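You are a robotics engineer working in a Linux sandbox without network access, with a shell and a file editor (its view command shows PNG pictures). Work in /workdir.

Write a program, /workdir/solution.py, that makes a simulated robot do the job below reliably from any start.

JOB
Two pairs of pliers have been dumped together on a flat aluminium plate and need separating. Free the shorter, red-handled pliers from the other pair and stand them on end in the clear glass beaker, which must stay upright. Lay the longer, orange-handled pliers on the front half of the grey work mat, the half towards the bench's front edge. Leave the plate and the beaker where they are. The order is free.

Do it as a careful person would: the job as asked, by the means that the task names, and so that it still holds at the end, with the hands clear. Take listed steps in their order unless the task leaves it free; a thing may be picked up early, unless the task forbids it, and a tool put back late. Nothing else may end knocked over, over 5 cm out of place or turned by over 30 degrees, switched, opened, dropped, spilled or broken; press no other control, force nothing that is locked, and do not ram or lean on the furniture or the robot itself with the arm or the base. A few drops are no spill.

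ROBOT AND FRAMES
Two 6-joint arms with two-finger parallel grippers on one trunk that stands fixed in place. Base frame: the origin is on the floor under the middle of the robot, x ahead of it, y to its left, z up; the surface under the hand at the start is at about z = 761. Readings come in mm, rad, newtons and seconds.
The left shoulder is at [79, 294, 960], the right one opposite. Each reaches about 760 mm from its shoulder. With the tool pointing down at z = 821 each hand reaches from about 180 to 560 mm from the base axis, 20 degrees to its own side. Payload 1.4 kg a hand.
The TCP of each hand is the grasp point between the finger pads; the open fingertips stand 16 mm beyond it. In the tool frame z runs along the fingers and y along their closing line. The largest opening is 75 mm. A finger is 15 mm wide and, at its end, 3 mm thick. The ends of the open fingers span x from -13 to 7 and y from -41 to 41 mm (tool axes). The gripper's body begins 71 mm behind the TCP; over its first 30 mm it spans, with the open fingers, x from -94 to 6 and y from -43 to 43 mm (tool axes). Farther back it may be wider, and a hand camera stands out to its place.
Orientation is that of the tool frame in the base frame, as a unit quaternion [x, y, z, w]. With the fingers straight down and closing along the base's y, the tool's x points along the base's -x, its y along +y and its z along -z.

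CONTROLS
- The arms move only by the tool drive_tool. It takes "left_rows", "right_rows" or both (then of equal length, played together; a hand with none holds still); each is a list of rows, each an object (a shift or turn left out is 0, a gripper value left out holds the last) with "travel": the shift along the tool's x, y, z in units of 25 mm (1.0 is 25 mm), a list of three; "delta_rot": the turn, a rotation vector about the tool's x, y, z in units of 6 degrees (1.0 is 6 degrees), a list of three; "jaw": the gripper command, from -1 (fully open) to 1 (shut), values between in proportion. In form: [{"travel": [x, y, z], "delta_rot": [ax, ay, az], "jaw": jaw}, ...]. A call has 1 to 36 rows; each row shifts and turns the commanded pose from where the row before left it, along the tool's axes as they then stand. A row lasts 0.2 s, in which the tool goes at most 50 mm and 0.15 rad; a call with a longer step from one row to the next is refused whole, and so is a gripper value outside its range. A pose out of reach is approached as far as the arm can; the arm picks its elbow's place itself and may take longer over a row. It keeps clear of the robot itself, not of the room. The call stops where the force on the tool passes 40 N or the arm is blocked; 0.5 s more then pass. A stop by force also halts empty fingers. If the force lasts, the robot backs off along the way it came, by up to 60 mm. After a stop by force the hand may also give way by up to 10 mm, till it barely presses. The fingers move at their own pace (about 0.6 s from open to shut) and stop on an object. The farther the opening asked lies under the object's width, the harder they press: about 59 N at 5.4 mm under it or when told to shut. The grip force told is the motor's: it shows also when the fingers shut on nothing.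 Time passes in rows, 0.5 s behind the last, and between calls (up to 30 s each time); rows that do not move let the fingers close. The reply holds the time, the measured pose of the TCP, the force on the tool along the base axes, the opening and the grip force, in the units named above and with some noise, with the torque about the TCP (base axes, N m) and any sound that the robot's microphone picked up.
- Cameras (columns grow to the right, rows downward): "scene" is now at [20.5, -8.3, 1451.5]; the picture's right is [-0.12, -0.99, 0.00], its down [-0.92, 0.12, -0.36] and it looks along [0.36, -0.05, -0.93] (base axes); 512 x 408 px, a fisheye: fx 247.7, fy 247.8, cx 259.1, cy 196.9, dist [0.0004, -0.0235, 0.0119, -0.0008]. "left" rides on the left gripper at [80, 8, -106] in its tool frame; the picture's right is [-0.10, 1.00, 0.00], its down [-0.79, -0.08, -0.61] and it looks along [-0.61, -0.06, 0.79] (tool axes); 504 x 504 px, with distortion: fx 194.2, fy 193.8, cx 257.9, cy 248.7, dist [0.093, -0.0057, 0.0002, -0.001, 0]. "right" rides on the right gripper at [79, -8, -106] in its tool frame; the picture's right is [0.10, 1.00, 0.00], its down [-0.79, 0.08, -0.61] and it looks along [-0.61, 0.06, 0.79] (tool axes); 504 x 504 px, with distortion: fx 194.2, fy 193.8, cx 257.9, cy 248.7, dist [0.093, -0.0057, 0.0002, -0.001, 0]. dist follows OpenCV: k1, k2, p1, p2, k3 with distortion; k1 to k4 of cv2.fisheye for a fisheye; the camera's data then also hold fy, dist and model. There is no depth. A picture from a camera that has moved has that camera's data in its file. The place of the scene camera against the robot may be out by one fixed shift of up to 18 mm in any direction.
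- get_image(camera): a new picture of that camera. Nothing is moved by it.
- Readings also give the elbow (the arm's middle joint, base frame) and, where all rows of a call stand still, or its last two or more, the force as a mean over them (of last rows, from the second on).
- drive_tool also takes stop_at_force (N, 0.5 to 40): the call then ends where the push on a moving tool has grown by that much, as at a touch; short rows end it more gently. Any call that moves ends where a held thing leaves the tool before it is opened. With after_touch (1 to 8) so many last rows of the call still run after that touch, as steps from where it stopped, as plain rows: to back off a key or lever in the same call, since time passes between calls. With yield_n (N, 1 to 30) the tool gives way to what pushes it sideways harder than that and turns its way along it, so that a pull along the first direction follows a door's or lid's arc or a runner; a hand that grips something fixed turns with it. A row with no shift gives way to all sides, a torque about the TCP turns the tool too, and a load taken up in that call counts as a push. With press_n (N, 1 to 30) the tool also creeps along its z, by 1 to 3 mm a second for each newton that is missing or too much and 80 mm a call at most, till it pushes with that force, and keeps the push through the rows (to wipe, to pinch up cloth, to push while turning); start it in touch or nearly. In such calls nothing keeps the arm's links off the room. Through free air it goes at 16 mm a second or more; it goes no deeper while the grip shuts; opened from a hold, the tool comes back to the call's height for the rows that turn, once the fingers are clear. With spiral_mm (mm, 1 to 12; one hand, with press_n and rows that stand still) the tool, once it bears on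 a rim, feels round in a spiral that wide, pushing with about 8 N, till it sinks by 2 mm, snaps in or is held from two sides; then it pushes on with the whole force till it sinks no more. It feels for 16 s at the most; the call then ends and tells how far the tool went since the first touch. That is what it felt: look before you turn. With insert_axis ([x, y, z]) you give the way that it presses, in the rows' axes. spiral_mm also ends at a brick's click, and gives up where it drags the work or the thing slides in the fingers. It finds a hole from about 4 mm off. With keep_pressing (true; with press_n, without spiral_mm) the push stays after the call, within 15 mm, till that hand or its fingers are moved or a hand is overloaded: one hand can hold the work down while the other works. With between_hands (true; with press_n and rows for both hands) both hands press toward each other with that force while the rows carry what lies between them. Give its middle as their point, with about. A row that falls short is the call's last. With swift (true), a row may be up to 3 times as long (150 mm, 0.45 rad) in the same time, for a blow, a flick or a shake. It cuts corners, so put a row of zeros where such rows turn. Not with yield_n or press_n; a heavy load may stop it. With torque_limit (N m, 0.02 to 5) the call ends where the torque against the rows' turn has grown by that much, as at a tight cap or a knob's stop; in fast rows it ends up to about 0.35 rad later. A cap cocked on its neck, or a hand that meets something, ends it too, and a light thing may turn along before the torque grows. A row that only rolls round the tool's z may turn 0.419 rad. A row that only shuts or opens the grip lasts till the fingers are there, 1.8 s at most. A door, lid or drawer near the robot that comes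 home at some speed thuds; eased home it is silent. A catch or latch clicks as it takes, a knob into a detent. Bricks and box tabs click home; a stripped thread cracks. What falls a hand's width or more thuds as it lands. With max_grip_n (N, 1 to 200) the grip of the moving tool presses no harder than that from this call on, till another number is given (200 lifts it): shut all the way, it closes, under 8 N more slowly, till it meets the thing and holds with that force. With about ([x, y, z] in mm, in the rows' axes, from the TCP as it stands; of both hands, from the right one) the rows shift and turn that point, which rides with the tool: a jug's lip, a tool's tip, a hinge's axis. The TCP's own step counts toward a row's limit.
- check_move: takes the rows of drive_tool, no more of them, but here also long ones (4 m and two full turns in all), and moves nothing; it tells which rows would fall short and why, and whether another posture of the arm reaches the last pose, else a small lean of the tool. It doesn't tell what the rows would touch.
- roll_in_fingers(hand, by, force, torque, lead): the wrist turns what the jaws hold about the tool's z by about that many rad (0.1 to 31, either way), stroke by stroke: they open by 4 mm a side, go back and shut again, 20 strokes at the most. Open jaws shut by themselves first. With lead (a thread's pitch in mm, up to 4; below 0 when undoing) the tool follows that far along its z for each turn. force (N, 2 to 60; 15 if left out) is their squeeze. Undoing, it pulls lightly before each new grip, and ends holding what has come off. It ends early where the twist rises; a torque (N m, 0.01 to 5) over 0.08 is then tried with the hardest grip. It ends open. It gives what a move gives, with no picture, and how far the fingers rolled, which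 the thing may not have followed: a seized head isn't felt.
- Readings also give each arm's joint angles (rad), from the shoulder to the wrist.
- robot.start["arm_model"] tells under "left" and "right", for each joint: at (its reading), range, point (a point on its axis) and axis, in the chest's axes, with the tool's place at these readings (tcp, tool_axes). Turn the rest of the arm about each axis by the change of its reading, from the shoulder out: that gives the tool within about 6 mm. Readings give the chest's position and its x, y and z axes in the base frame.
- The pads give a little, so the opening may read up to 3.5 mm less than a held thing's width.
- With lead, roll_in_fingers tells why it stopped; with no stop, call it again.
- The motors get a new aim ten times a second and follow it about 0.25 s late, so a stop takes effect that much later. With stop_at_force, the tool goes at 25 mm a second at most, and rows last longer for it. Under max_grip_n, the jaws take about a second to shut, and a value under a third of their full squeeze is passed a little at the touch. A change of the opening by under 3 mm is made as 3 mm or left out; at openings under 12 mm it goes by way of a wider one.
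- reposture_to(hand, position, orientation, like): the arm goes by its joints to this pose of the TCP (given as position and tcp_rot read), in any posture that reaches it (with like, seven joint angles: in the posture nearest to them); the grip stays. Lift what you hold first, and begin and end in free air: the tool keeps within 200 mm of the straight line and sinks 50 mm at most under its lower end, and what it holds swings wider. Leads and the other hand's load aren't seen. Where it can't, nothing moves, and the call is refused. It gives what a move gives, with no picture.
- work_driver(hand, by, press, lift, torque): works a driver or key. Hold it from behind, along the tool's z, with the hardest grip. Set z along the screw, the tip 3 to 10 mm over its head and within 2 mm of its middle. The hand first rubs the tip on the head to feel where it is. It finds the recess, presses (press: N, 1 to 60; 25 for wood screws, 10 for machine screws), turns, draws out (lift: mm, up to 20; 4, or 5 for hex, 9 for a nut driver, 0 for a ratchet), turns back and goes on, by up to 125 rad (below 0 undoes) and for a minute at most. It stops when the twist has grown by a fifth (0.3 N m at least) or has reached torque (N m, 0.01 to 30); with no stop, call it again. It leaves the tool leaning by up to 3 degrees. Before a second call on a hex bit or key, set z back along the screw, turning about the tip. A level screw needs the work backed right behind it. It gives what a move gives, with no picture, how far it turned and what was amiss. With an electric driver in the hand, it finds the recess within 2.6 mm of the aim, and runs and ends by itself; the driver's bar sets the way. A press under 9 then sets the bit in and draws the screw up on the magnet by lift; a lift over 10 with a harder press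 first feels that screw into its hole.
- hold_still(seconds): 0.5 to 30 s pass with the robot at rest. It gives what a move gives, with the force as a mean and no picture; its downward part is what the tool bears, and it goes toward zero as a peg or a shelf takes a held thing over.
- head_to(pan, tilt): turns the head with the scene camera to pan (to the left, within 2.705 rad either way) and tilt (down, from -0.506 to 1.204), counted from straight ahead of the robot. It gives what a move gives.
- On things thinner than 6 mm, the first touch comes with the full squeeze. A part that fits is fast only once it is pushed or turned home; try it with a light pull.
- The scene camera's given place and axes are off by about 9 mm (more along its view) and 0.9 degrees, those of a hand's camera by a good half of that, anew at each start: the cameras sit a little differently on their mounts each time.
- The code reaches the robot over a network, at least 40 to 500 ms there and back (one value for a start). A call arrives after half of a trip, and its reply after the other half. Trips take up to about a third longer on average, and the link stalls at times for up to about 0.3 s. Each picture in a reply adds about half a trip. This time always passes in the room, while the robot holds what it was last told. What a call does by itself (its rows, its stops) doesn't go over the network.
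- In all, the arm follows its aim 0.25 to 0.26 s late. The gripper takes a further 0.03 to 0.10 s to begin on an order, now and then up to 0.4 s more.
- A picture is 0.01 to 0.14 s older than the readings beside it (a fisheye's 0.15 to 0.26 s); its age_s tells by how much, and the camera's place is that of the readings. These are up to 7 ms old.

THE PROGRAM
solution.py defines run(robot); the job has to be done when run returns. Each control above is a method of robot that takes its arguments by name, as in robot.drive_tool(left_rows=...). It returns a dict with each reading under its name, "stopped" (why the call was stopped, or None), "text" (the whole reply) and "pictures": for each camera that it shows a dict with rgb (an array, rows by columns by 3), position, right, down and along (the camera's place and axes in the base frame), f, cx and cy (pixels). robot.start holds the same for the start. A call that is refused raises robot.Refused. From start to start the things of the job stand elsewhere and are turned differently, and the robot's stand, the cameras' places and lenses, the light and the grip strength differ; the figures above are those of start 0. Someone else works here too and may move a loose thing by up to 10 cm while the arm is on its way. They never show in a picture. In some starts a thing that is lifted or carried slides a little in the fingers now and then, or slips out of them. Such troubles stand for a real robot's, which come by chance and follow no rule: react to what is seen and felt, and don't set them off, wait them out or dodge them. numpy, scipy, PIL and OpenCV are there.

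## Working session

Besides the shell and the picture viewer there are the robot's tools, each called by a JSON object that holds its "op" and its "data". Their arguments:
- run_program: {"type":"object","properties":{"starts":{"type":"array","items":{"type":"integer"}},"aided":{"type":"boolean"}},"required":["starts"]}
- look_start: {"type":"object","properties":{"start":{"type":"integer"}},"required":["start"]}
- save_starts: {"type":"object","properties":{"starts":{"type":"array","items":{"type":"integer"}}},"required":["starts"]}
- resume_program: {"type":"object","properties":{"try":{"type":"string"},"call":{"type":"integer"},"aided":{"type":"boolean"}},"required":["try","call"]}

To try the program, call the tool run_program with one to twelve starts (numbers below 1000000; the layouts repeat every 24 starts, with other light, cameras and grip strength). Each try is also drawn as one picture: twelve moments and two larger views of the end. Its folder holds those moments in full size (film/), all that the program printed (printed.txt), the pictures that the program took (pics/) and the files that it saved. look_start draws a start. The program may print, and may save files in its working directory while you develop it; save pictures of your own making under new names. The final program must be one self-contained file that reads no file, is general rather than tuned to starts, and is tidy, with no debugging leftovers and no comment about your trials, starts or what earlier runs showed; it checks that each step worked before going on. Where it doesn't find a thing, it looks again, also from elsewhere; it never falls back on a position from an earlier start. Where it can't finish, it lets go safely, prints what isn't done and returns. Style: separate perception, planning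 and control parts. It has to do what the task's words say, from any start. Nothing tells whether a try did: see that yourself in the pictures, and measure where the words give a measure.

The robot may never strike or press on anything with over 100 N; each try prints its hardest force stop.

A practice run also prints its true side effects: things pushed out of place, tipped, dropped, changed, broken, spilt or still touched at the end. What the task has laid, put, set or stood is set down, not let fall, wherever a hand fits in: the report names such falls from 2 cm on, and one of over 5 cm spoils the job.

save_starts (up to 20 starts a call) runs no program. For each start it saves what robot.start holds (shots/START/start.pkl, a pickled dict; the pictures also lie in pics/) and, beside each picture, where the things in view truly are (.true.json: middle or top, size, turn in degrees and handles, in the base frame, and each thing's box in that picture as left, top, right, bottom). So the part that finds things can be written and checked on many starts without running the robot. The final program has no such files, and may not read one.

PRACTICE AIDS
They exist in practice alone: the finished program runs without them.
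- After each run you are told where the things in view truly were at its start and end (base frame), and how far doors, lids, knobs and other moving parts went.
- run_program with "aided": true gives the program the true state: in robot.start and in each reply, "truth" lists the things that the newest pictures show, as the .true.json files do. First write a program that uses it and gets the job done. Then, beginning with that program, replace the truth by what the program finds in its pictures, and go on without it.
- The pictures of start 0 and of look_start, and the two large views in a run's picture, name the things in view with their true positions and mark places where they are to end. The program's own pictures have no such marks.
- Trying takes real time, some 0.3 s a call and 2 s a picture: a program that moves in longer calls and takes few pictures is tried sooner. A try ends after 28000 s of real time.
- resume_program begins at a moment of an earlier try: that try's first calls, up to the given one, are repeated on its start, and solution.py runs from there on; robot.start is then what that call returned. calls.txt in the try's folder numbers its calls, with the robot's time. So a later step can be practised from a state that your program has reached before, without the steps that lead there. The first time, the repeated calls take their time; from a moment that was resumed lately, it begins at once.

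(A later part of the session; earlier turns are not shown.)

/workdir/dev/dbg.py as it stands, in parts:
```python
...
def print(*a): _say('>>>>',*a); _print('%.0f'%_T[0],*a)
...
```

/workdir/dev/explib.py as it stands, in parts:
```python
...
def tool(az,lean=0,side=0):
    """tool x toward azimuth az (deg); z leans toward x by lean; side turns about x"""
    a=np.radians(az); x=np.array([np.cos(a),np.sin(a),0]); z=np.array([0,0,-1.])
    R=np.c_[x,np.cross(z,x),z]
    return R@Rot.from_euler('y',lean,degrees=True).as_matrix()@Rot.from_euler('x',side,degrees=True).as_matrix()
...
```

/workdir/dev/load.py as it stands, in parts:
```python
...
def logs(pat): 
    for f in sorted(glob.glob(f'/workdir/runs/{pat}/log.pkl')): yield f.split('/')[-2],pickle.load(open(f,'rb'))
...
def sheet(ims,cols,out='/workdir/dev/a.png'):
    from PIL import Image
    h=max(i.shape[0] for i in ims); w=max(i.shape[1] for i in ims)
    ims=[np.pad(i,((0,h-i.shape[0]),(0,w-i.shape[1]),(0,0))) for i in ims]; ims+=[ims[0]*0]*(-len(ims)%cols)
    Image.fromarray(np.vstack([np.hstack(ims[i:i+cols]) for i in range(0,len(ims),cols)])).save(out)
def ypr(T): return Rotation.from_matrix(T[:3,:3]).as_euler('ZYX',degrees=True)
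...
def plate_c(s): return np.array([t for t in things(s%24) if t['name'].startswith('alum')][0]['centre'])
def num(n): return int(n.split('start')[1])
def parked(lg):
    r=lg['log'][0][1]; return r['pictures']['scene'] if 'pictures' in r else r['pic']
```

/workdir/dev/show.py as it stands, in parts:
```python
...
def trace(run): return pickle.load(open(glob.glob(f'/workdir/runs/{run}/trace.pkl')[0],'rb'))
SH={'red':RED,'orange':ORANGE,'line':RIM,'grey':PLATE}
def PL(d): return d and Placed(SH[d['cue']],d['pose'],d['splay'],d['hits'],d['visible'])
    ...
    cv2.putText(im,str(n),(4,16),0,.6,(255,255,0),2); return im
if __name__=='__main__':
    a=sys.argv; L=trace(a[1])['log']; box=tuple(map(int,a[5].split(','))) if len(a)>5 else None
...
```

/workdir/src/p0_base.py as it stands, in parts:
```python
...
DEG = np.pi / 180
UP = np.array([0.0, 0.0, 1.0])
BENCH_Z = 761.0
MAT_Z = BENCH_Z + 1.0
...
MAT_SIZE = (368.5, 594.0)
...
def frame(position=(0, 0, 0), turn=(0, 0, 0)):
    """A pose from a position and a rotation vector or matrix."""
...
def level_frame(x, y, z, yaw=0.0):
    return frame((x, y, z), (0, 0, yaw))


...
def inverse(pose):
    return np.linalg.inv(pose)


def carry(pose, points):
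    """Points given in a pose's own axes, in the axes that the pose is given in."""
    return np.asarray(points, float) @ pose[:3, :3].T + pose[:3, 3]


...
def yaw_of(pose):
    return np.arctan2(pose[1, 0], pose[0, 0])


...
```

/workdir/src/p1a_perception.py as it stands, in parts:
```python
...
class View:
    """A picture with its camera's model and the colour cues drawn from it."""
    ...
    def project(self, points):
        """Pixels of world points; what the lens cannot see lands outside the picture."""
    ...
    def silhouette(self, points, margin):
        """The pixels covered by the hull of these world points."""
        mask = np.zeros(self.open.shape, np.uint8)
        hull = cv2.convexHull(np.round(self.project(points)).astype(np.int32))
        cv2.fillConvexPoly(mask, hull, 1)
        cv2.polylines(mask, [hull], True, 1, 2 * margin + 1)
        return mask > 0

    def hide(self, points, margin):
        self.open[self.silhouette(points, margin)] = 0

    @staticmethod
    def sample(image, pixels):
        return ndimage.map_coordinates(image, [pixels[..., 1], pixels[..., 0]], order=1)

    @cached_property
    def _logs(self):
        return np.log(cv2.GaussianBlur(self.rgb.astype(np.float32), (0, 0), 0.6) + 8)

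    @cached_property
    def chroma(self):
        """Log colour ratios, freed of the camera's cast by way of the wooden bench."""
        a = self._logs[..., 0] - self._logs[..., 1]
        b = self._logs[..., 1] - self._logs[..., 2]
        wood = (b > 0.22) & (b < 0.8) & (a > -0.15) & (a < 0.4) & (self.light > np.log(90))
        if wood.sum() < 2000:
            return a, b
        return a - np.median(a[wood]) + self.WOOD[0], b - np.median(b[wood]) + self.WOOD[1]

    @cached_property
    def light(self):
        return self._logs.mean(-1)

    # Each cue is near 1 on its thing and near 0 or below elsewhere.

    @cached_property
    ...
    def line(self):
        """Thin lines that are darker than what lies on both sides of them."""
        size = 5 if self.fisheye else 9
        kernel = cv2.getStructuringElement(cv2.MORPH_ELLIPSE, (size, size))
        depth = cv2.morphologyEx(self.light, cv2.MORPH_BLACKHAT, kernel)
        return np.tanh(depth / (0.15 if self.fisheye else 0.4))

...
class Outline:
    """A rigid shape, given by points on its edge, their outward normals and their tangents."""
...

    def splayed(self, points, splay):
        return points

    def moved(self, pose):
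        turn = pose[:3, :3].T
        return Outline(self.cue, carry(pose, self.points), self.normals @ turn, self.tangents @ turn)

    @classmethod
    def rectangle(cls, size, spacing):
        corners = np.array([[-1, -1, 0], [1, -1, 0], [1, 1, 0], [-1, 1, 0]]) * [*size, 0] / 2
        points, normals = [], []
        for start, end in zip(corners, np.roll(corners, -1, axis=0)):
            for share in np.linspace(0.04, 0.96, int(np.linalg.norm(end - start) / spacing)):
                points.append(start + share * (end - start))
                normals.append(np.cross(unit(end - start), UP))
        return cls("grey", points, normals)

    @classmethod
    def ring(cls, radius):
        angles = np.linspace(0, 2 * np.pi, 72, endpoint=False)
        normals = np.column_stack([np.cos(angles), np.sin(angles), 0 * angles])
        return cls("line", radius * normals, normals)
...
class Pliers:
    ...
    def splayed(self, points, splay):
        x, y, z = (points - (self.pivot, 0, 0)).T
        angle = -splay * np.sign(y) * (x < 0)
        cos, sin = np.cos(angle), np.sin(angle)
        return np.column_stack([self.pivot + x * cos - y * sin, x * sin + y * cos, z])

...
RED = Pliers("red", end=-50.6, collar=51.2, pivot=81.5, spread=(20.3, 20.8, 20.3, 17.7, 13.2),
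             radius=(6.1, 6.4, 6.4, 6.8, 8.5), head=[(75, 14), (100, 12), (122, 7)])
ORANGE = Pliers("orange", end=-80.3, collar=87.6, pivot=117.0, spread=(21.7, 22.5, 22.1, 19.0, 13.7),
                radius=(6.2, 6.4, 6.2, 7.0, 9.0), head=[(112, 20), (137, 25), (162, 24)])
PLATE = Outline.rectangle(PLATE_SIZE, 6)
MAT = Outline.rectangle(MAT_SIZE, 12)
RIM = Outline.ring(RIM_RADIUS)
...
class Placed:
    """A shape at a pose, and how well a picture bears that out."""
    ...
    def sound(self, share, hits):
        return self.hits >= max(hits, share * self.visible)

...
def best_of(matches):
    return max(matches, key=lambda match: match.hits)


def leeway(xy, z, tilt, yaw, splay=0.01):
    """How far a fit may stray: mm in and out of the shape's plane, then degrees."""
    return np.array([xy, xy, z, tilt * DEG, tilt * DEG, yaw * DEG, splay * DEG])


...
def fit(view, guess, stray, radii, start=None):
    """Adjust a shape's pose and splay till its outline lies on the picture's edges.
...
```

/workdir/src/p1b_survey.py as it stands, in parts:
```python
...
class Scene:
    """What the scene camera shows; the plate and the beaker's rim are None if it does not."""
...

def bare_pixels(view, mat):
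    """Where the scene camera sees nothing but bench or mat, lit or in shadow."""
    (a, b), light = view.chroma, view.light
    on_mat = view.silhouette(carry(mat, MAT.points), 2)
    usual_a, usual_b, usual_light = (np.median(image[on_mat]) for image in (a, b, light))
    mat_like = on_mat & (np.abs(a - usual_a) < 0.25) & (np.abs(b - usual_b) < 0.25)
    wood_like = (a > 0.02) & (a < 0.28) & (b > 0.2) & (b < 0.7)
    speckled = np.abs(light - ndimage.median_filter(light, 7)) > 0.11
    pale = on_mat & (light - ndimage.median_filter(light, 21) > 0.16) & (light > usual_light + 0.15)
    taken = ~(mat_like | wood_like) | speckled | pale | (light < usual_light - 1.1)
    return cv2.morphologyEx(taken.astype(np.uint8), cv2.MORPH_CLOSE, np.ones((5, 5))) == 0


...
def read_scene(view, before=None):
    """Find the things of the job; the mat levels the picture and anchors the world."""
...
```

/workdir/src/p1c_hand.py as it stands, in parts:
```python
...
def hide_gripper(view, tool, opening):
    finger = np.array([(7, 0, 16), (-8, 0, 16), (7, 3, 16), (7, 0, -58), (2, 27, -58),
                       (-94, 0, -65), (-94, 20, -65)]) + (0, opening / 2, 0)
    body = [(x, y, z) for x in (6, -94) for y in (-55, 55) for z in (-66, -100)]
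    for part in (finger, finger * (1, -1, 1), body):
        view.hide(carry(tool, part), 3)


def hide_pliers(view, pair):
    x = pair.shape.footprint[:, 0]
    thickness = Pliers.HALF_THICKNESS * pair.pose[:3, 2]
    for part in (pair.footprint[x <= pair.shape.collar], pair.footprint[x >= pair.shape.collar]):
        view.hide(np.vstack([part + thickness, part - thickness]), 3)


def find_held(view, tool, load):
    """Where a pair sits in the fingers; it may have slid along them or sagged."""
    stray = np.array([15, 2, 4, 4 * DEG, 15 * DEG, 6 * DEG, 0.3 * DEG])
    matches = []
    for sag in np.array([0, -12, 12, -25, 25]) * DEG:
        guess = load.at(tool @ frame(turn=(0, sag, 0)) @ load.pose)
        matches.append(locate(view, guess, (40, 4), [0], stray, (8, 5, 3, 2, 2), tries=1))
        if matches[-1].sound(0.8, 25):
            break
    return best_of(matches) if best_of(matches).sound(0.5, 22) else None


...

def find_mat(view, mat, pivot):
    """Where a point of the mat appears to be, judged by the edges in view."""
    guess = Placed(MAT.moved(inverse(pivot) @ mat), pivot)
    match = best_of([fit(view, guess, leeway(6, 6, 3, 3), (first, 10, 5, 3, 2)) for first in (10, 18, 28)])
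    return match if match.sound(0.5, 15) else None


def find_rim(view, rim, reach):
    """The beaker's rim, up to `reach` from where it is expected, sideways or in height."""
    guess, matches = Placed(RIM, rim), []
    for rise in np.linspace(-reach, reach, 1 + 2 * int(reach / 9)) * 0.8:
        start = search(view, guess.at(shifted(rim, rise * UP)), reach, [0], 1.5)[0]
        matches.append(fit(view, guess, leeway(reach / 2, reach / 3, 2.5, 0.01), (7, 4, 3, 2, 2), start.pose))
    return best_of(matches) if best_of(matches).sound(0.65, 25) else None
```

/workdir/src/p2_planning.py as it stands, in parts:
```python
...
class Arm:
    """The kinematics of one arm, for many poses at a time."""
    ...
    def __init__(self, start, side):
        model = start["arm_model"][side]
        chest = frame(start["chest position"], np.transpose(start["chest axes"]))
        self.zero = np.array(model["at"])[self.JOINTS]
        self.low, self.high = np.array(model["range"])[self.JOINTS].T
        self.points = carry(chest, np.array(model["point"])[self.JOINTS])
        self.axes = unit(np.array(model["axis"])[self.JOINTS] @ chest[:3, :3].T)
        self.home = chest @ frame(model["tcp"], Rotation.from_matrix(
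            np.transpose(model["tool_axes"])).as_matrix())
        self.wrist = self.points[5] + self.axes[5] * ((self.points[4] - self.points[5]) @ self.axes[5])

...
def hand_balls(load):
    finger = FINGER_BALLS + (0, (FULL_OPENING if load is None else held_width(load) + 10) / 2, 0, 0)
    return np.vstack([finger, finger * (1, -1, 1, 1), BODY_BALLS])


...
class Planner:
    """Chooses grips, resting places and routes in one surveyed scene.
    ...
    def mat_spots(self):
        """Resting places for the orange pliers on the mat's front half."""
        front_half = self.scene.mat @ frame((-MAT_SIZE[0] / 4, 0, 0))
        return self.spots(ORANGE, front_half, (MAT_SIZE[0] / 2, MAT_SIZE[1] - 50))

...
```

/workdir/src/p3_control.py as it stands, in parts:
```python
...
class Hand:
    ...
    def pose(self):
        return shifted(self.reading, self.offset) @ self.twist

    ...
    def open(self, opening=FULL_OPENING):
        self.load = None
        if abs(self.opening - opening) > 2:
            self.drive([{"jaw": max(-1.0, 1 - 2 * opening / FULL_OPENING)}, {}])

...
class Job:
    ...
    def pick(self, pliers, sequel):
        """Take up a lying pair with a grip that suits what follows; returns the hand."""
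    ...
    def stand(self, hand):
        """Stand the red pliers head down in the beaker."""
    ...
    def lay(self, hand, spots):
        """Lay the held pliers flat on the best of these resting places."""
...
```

View /workdir/runs/010_start0/film.png

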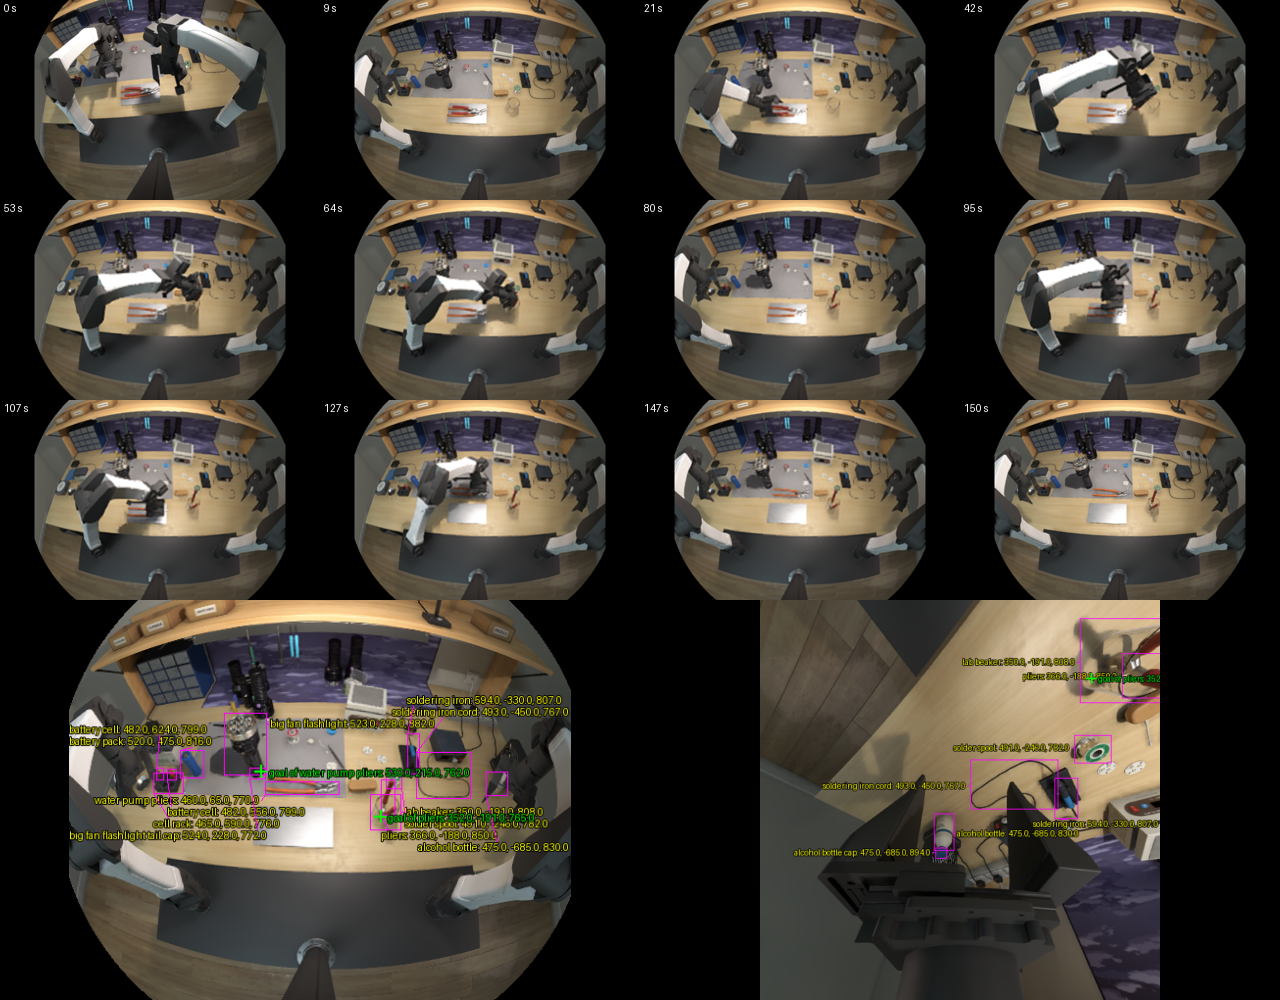

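```bash
cd /workdir/dev; python show.py 010_start0 15,18,19,20,21,22,23,24 4 0.8 && echo ok
```

```text
ok
```

View /workdir/dev/a.png

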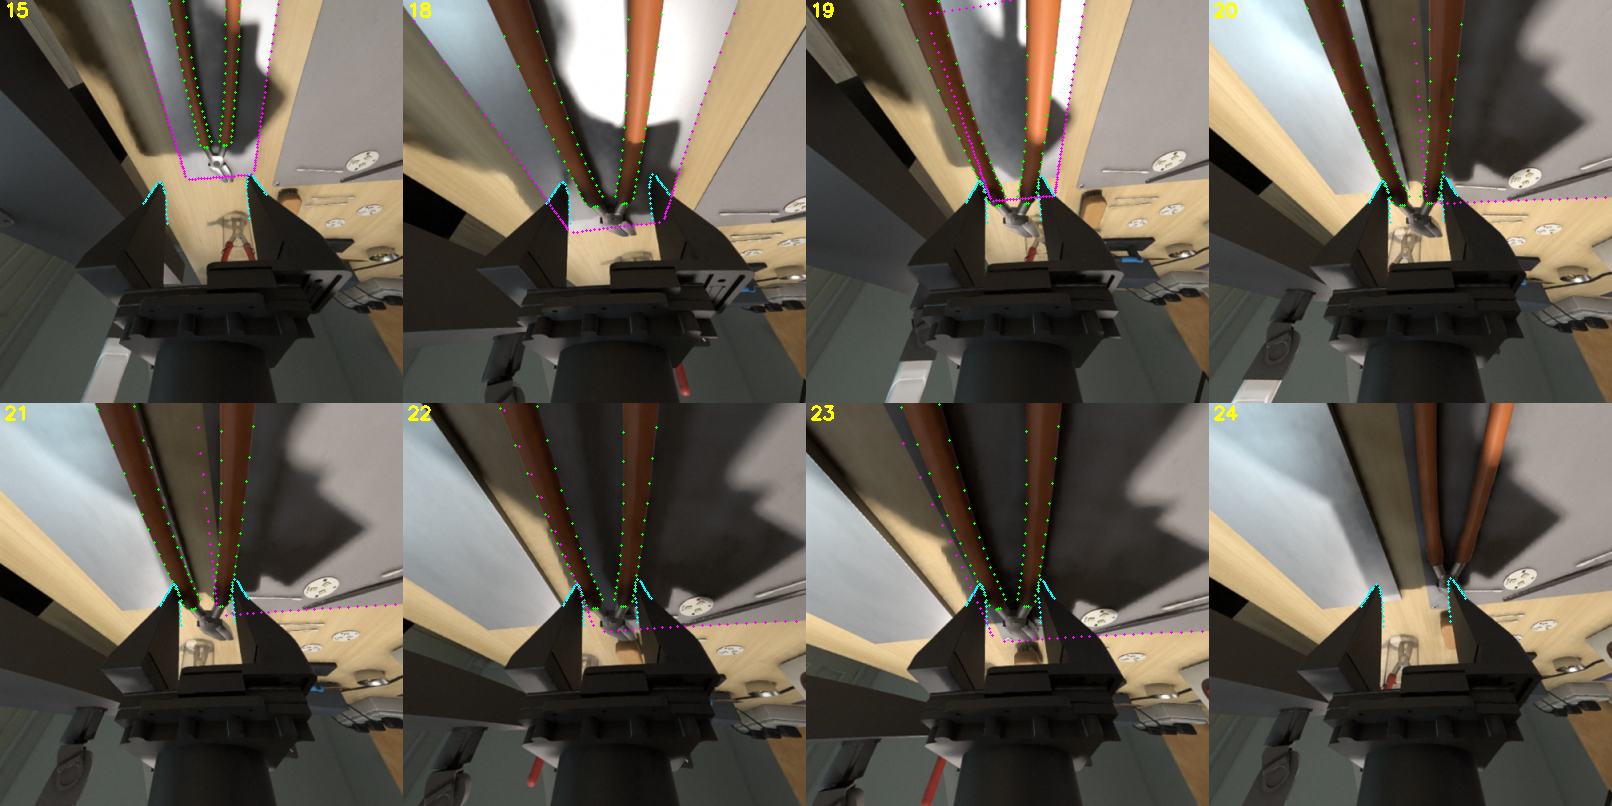

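```bash
cd /workdir; python - <<'E'
p='src/p1a_perception.py'; s=open(p).read()
s=s.replace('''    def moved(self, pose):
        turn = pose[:3, :3].T
        return Outline(self.cue, carry(pose, self.points), self.normals @ turn, self.tangents @ turn)
''','''    @classmethod
    def joined(cls, parts):
        """One shape from several, each given with its pose."""
        points = np.vstack([carry(pose, part.points) for part, pose in parts])
        normals = np.vstack([part.normals @ pose[:3, :3].T for part, pose in parts])
        return cls(parts[0][0].cue, points, normals)
''')
s=s.replace("MAT = Outline.rectangle(MAT_SIZE, 12)","MAT = Outline.rectangle(MAT_SIZE, 10)")
s=s.replace('''    @cached_property
    def footprint(self):
        """Points along the shut pair's outer edges and middle."""
''','''    @cached_property
    def parts(self):
        """The head and the two handles, each by points on its hull."""
        handle = np.array([(x, self.spread(x) + side * self.radius(x), 0)
                           for x in np.linspace(self.end, self.collar, 6) for side in (-1, 1)])
        head = self.footprint[self.footprint[:, 0] >= self.collar]
        return [np.vstack([part + self.HALF_THICKNESS * UP, part - self.HALF_THICKNESS * UP])
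                for part in (head, handle, handle * (1, -1, 1))]

    @cached_property
    def footprint(self):
        """Points along the shut pair's outer edges and middle."""
''')
open(p,'w').write(s)
p='src/p1c_hand.py'; s=open(p).read()
a=s.index('def hide_pliers'); b=s.index('def find_held')
s=s[:a]+'''def hide_pliers(view, pair):
    for part in pair.shape.parts:
        view.hide(carry(pair.pose, pair.shape.splayed(part, pair.splay)), 2)


'''+s[b:]
a=s.index('def find_mat'); b=s.index('def find_rim')
s=s[:a]+'''def find_ground(view, scene, spot):
    """Where a spot on the bench appears to be, judged by the edges of mat and plate."""
    parts = [(shape, inverse(spot) @ pose) for shape, pose in ((MAT, scene.mat), (PLATE, scene.plate))
             if pose is not None]
    guess = Placed(Outline.joined(parts), spot)
    match = best_of([fit(view, guess, leeway(6, 6, 3, 3), (first, 10, 5, 3, 2)) for first in (10, 18, 28)])
    return match if match.sound(0.5, 22) else None


'''+s[b:]
open(p,'w').write(s)
E
cd dev; cat > t24.py <<'E'
from show import *
import types,sys
L=trace(sys.argv[1])['log']; ims=[]
for n in map(int,sys.argv[2].split(',')):
    sc=types.SimpleNamespace(**[e for e in L if e['kind']=='scene' and e['n']<n][-1]['scene'])
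    E=[e for e in L if e['n']==n and 'pic' in e]; v=View(E[0]['pic']); v.pose=E[0]['pose']; tool=E[0]['tool']
    hide_gripper(v,tool,E[0]['opening'])
    for e in E:
        if e['kind']=='held': hide_pliers(v,PL(e['m']))
    spot=level_frame(*tool[:2,3],MAT_Z); m=find_ground(v,sc,spot)
    print(n,m and (m.hits,m.visible,(spot@inverse(m.pose)@tool)[:3,3]-tool[:3,3],ypr(spot@inverse(m.pose))))
    im=(v.rgb*(0.5+0.5*v.open[...,None])).astype(np.uint8)
    if m:
        for p in v.project(carry(m.pose,m.shape.points)): cv2.circle(im,tuple(int(a) for a in np.round(p)),1,(0,255,0),-1)
    ims.append(im[:330])
sheet(ims,3)
E
python t24.py 010_start0 19,20,21,22,23,24
```

```text
19 (72, 75, array([-2.3, -3.3,  2.1]), array([0.5, 0.1, 1.1]))
20 (63, 62, array([-3.9, -2.7,  3.9]), array([-0.7,  4. ,  2.1]))
21 (53, 52, array([-4.4, -0.3,  3.9]), array([-2.2,  2.8,  1.8]))
22 (67, 67, array([-9.1, -5.7,  2. ]), array([-2.4,  2.9,  1.3]))
23 (59, 58, array([-9.4, -2.2,  3.1]), array([-1.9,  2.7,  1.1]))
24 (98, 106, array([-6.2, -1.5,  2. ]), array([-2.3,  2.6,  2.3]))
```

View /workdir/dev/a.png

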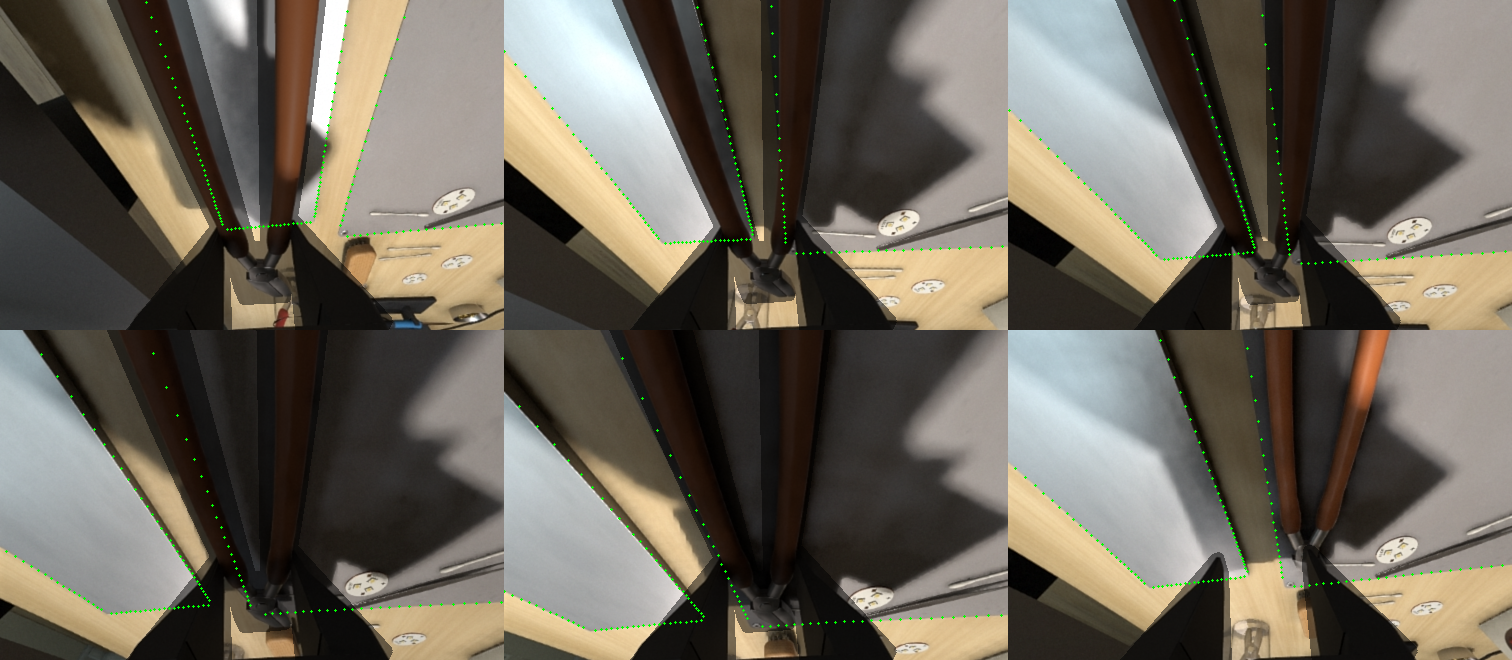

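```bash
cd /workdir/dev; cat > t25.py <<'E'
from show import *
ims=[]; S=[]
for name,lg in logs('006_*'):
    v=View(parked(lg)); sc=read_scene(v)
    x,y=np.mgrid[10:-190:-1.5,60:-310:-1.5]; px=v.project(carry(sc.mat,np.stack([x,y,0*x],-1)))
    im=np.dstack([v.sample(v.rgb[...,c].astype(float),px) for c in range(3)])
    top=cv2.morphologyEx(v.light,cv2.MORPH_TOPHAT,cv2.getStructuringElement(cv2.MORPH_ELLIPSE,(7,7)))
    d=v.light-ndimage.median_filter(v.light,9)
    on=v.silhouette(carry(sc.mat,MAT.points),0); sd=1.48*np.median(np.abs(d[on])); print(name[4:],'%.4f'%sd,end='; ')
    t=v.sample(d,px)/0.08
    b=v.sample(1.0*bare_pixels(v,sc.mat),px)
    ims.append(np.hstack([im,np.dstack([np.clip(t,0,1)*255,np.clip(t,0,1)*255,255*(b<.6)])]).astype(np.uint8))
sheet(ims,3)
E
python t25.py
```

```text
start0 0.0090; start1 0.0124; start11 0.0096; start15 0.0134; start16 0.0130; start17 0.0161; start19 0.0109; start2 0.0169; start20 0.0134; start4 0.0109; start7 0.0109; start9 0.0107; 
```

View /workdir/dev/a.png

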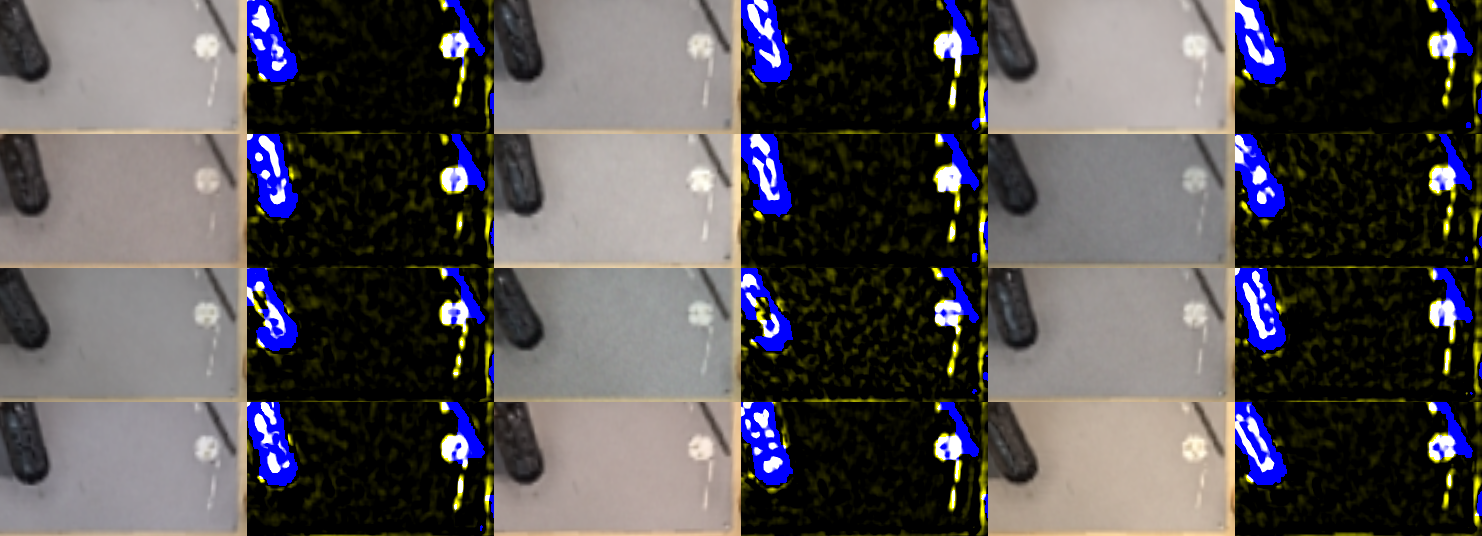

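```bash
cd /workdir; python - <<'E'
p='src/p1b_survey.py'; s=open(p).read()
s=s.replace('''def bare_pixels(view, mat):''','''def pale_streaks(view, region):
    """Thin, pale things that stand out of the grain on an even surface."""
    ground = ndimage.median_filter(view.light, 9)
    rise = ndimage.gaussian_filter(view.light - ground, 0.7)
    even = ndimage.minimum_filter(view.light, 9) > ground - 0.2
    inner = ndimage.binary_erosion(region, iterations=6)
    return inner & even & (rise > max(0.03, 6.5 * np.median(np.abs(rise[inner]))))


def bare_pixels(view, mat):''')
s=s.replace('''    taken = ~(mat_like | wood_like) | speckled | pale | (light < usual_light - 1.1)
''','''    taken = ~(mat_like | wood_like) | speckled | pale | (light < usual_light - 1.1)
    taken |= ndimage.binary_dilation(pale_streaks(view, on_mat))
''')
open(p,'w').write(s)
E
cd dev; cat > t26.py <<'E'
# planner top views on the recorded scenes
from show import *
import types,time,sys,os
def scenes(fresh):
    if not fresh and os.path.exists('scenes2.pkl'): raw=pickle.load(open('scenes2.pkl','rb'))
    else:
        raw={}
        for name,lg in logs('006_*'):
            sc=read_scene(View(parked(lg))); st={k:lg['start'][k] for k in('arm_model','chest position','chest axes')}
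            raw[num(name)]=(dict(vars(sc),lying={k.cue:(p.pose,p.splay) for k,p in sc.lying.items()}),st)
        pickle.dump(raw,open('scenes2.pkl','wb'))
    for n,(d,st) in sorted(raw.items()):
        sc=Scene(**dict(d,lying={SH[k]:Placed(SH[k],*p) for k,p in d['lying'].items()})); off=sc.plate[:3,3]-plate_c(n); off[2]=0
        yield n,sc,[types.SimpleNamespace(arm=Arm(st,s),offset=off,side=s,load=None) for s in('left','right')]
def desc(g): return (round(g[0,3]),int(np.sign(g[0,0])),round(np.degrees(np.arcsin(g[0,2]))))
if __name__=='__main__':
    ims=[]
    for n,sc,hands in scenes(len(sys.argv)>1):
        P=Planner(sc); t=time.process_time()
        b,h,g=P.pick(hands,sc.lying[ORANGE],lambda h,l,b:P.lay(h,l,P.mat_spots,b)[0]); spot=P.lay(h,Placed(ORANGE,inverse(g)),P.mat_spots)[1]
        rel=inverse(sc.mat)@spot
        print(n,plate_c(n)[:2],'%.2f'%b,'best spot %.2f'%P.mat_spots[1].max(),h.side,desc(g),carry(rel,(41,0,0))[:2]+[610,215.6],round(yaw_of(rel)/DEG),'%.1fs'%(time.process_time()-t))
        im=np.full((230,500,3),255,np.uint8); px=lambda p:[(int(190-q[1]*.95+20),int(35-q[0]*.95)) for q in carry(inverse(sc.mat),p)]
        for p in px(carry(sc.mat,MAT.points)): cv2.circle(im,p,1,(0,0,0),-1)
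        for q,p in sorted(zip(sc.clutter[:,2],px(sc.clutter)),reverse=True): cv2.circle(im,p,2,(0,0,255) if q<770 else (190,190,190),-1)
        cv2.line(im,(0,35),(500,35),(0,200,0))
        for p in px(Placed(ORANGE,spot).footprint): cv2.circle(im,p,2,(255,120,0),-1)
        for p,r in zip(px(carry(spot@g,hand_balls(None)[:,:3])),hand_balls(None)[:,3]): cv2.circle(im,p,int(r),(200,0,200),1)
        cv2.putText(im,'%d %.2f'%(n,b),(4,16),0,.6,(0,0,0),2); ims.append(im)
    sheet(ims,3)
E
python t26.py fresh
```

```text
0 [320.  80.] 0.59 best spot 0.89 left (75, -1, 33) [522.2  91.1] 60 1.1s
1 [420.  30.] 0.44 best spot 0.89 left (32, -1, 33) [463.2 306.6] -88 1.0s
2 [320. 130.] 0.83 best spot 0.89 left (63, 1, 33) [464.3 132.6] 92 1.4s
4 [370.  30.] 0.46 best spot 0.83 left (78, -1, 24) [463.2  98.6] -88 1.0s
7 [320.  30.] 0.45 best spot 0.86 right (65, 1, -33) [463.2 158.6] -88 1.1s
9 [370. 130.] 0.58 best spot 0.83 left (43, 1, 12) [464.3 100.6] 92 1.0s
11 [420. 130.] 0.49 best spot 0.83 left (12, -1, 0) [460.3 116.6] 92 1.3s
15 [370.  30.] 0.52 best spot 0.83 left (78, -1, 24) [463.2  94.6] -88 1.0s
16 [420.  30.] 0.37 best spot 0.89 left (59, -1, 33) [463.2 330.6] -88 0.8s
17 [370. 130.] 0.66 best spot 0.89 left (43, 1, 12) [464.3 104.6] 92 1.1s
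19 [320. 130.] 0.66 best spot 0.87 left (43, 1, 12) [464.3 100.6] 92 1.7s
20 [370.  30.] 0.51 best spot 0.83 left (78, -1, 24) [463.2  94.6] -88 1.3s
```

View /workdir/dev/a.png

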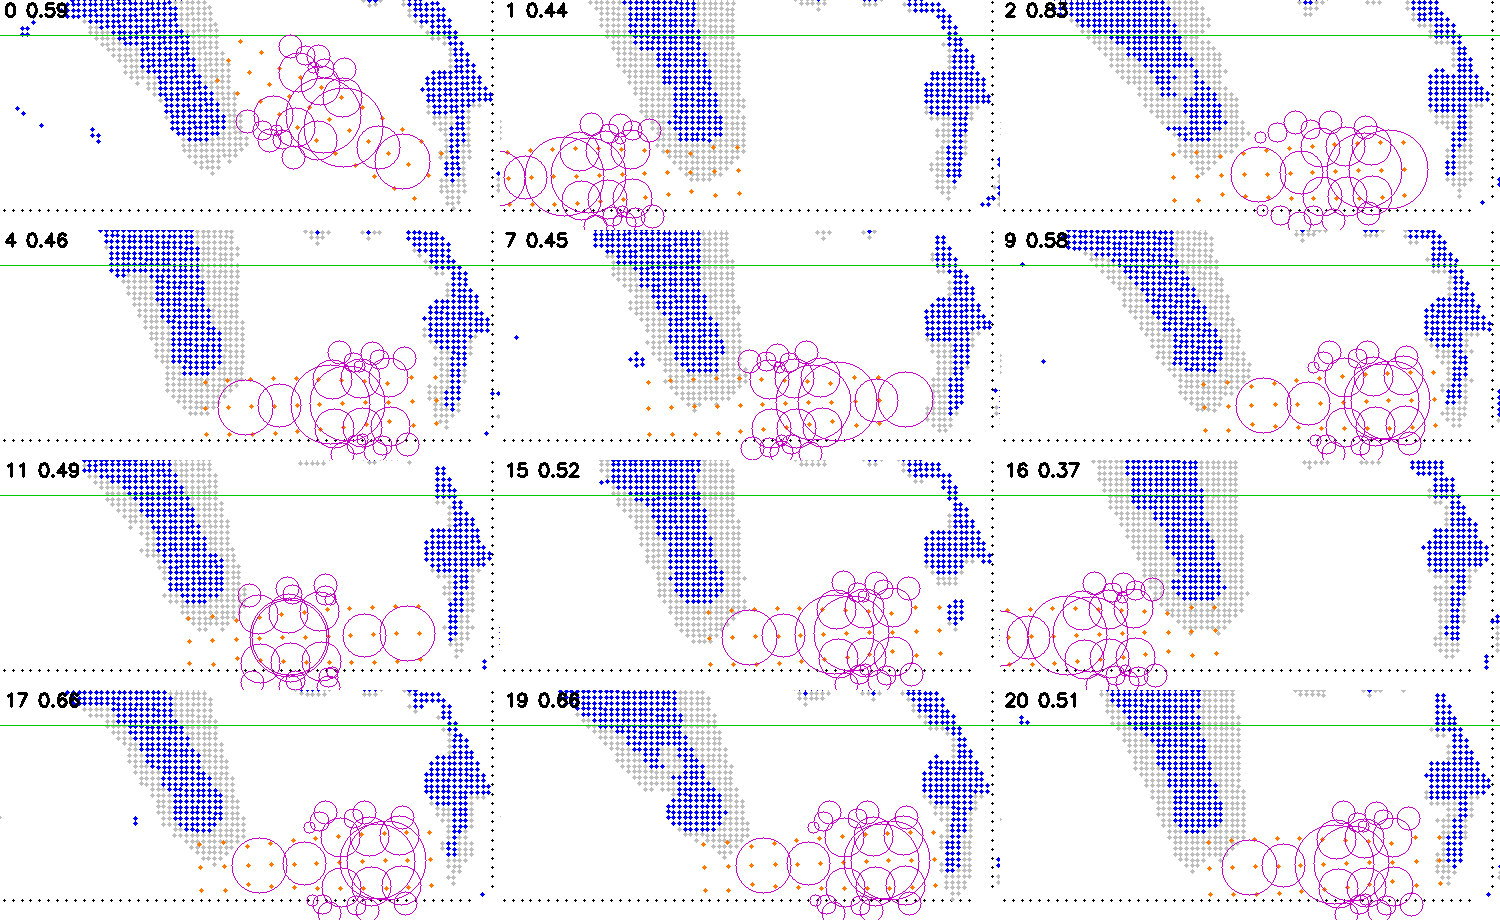

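```bash
cd /workdir/dev; cat > t27.py <<'E'
from t26 import *
for n,sc,hands in scenes(0):
    if n not in (0,1,11,7): continue
    P=Planner(sc); t=time.process_time()
    for shape,seq,places in((RED,lambda *c:P.stand(*c)[0],((0,40),(0,-150))),(ORANGE,lambda h,l,b:P.lay(h,l,P.mat_spots,b)[0],((0,0),(90,0)))):
        for dx,dy in places:
            out=[]
            for yaw in range(-180,180,30):
                c=sc.plate[:3,3]+(dx,dy,0); pose=level_frame(c[0],c[1],BENCH_Z+12,yaw*DEG)@frame((-30,0,0))
                b,h,g=P.pick(hands,Placed(shape,pose),seq); out.append('%.1f%s'%(b,h.side[0] if h else '-'))
            print(n,shape.cue[0],dx,dy,' '.join(out))
    print('%.0fs'%(time.process_time()-t))
E
python t27.py
```

```text
0 r 0 40 1.0l 1.0l 1.1l 1.1l 0.1r 0.4r 1.0r 1.1l 1.1l 1.1l 1.0l 1.0l
0 r 0 -150 0.0- 0.0- 0.8l 1.0r 1.1r 1.1r 1.0r 0.8l 0.8r 0.0- 0.0- 0.3r
0 o 0 0 0.7l 0.7l 0.7l 0.6l 0.6l 0.6l 0.6l 0.7l 0.7l 0.7l 0.7l 0.7l
0 o 90 0 0.6l 0.7l 0.7l 0.6l 0.6l 0.6l 0.6l 0.7l 0.7l 0.6l 0.5l 0.6l
15s
1 r 0 40 0.2l 1.0l 1.1l 1.0l 1.0l 1.0l 1.0r 1.0l 1.1l 1.0r 0.8r 0.0-
1 r 0 -150 0.0- 0.0- 0.0- 0.8l 1.0r 0.4r 0.2r 0.4r 0.3r 0.4r 0.7r 0.0-
1 o 0 0 0.5l 0.5l 0.4l 0.4l 0.4l 0.4l 0.4l 0.4l 0.5l 0.5l 0.5l 0.5l
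1 o 90 0 0.5l 0.5l 0.0- 0.4l 0.4l 0.4l 0.4l 0.4l 0.0- 0.5l 0.5l 0.5l
15s
7 r 0 40 1.1l 1.1l 1.1l 0.7l 0.7l 0.9r 0.8r 1.1l 1.1l 1.1l 1.1l 1.1l
7 r 0 -150 0.0- 0.0- 0.8l 0.8r 1.0r 0.3r 0.0- 0.1r 0.0- 0.2r 0.0- 0.0-
7 o 0 0 0.5r 0.4r 0.4r 0.4r 0.4r 0.5r 0.5r 0.5r 0.5r 0.5r 0.5r 0.5r
7 o 90 0 0.4r 0.4r 0.4r 0.4l 0.4l 0.5r 0.5r 0.5r 0.5r 0.5l 0.5l 0.4r
26s
11 r 0 40 1.0l 1.1l 1.0l 1.1l 0.6l 0.6l 0.6l 0.8r 1.1l 1.1l 1.0l 1.0l
11 r 0 -150 0.0- 0.0- 1.0l 0.6l 0.6l 1.1r 0.0- 0.0- 0.0- 0.0- 0.0- 0.0-
11 o 0 0 0.5l 0.5l 0.5l 0.5l 0.5l 0.5l 0.5l 0.5l 0.5l 0.5l 0.5l 0.5l
11 o 90 0 0.5l 0.5l 0.5l 0.5l 0.5l 0.5l 0.5l 0.5l 0.5l 0.5l 0.5l 0.5l
21s
```

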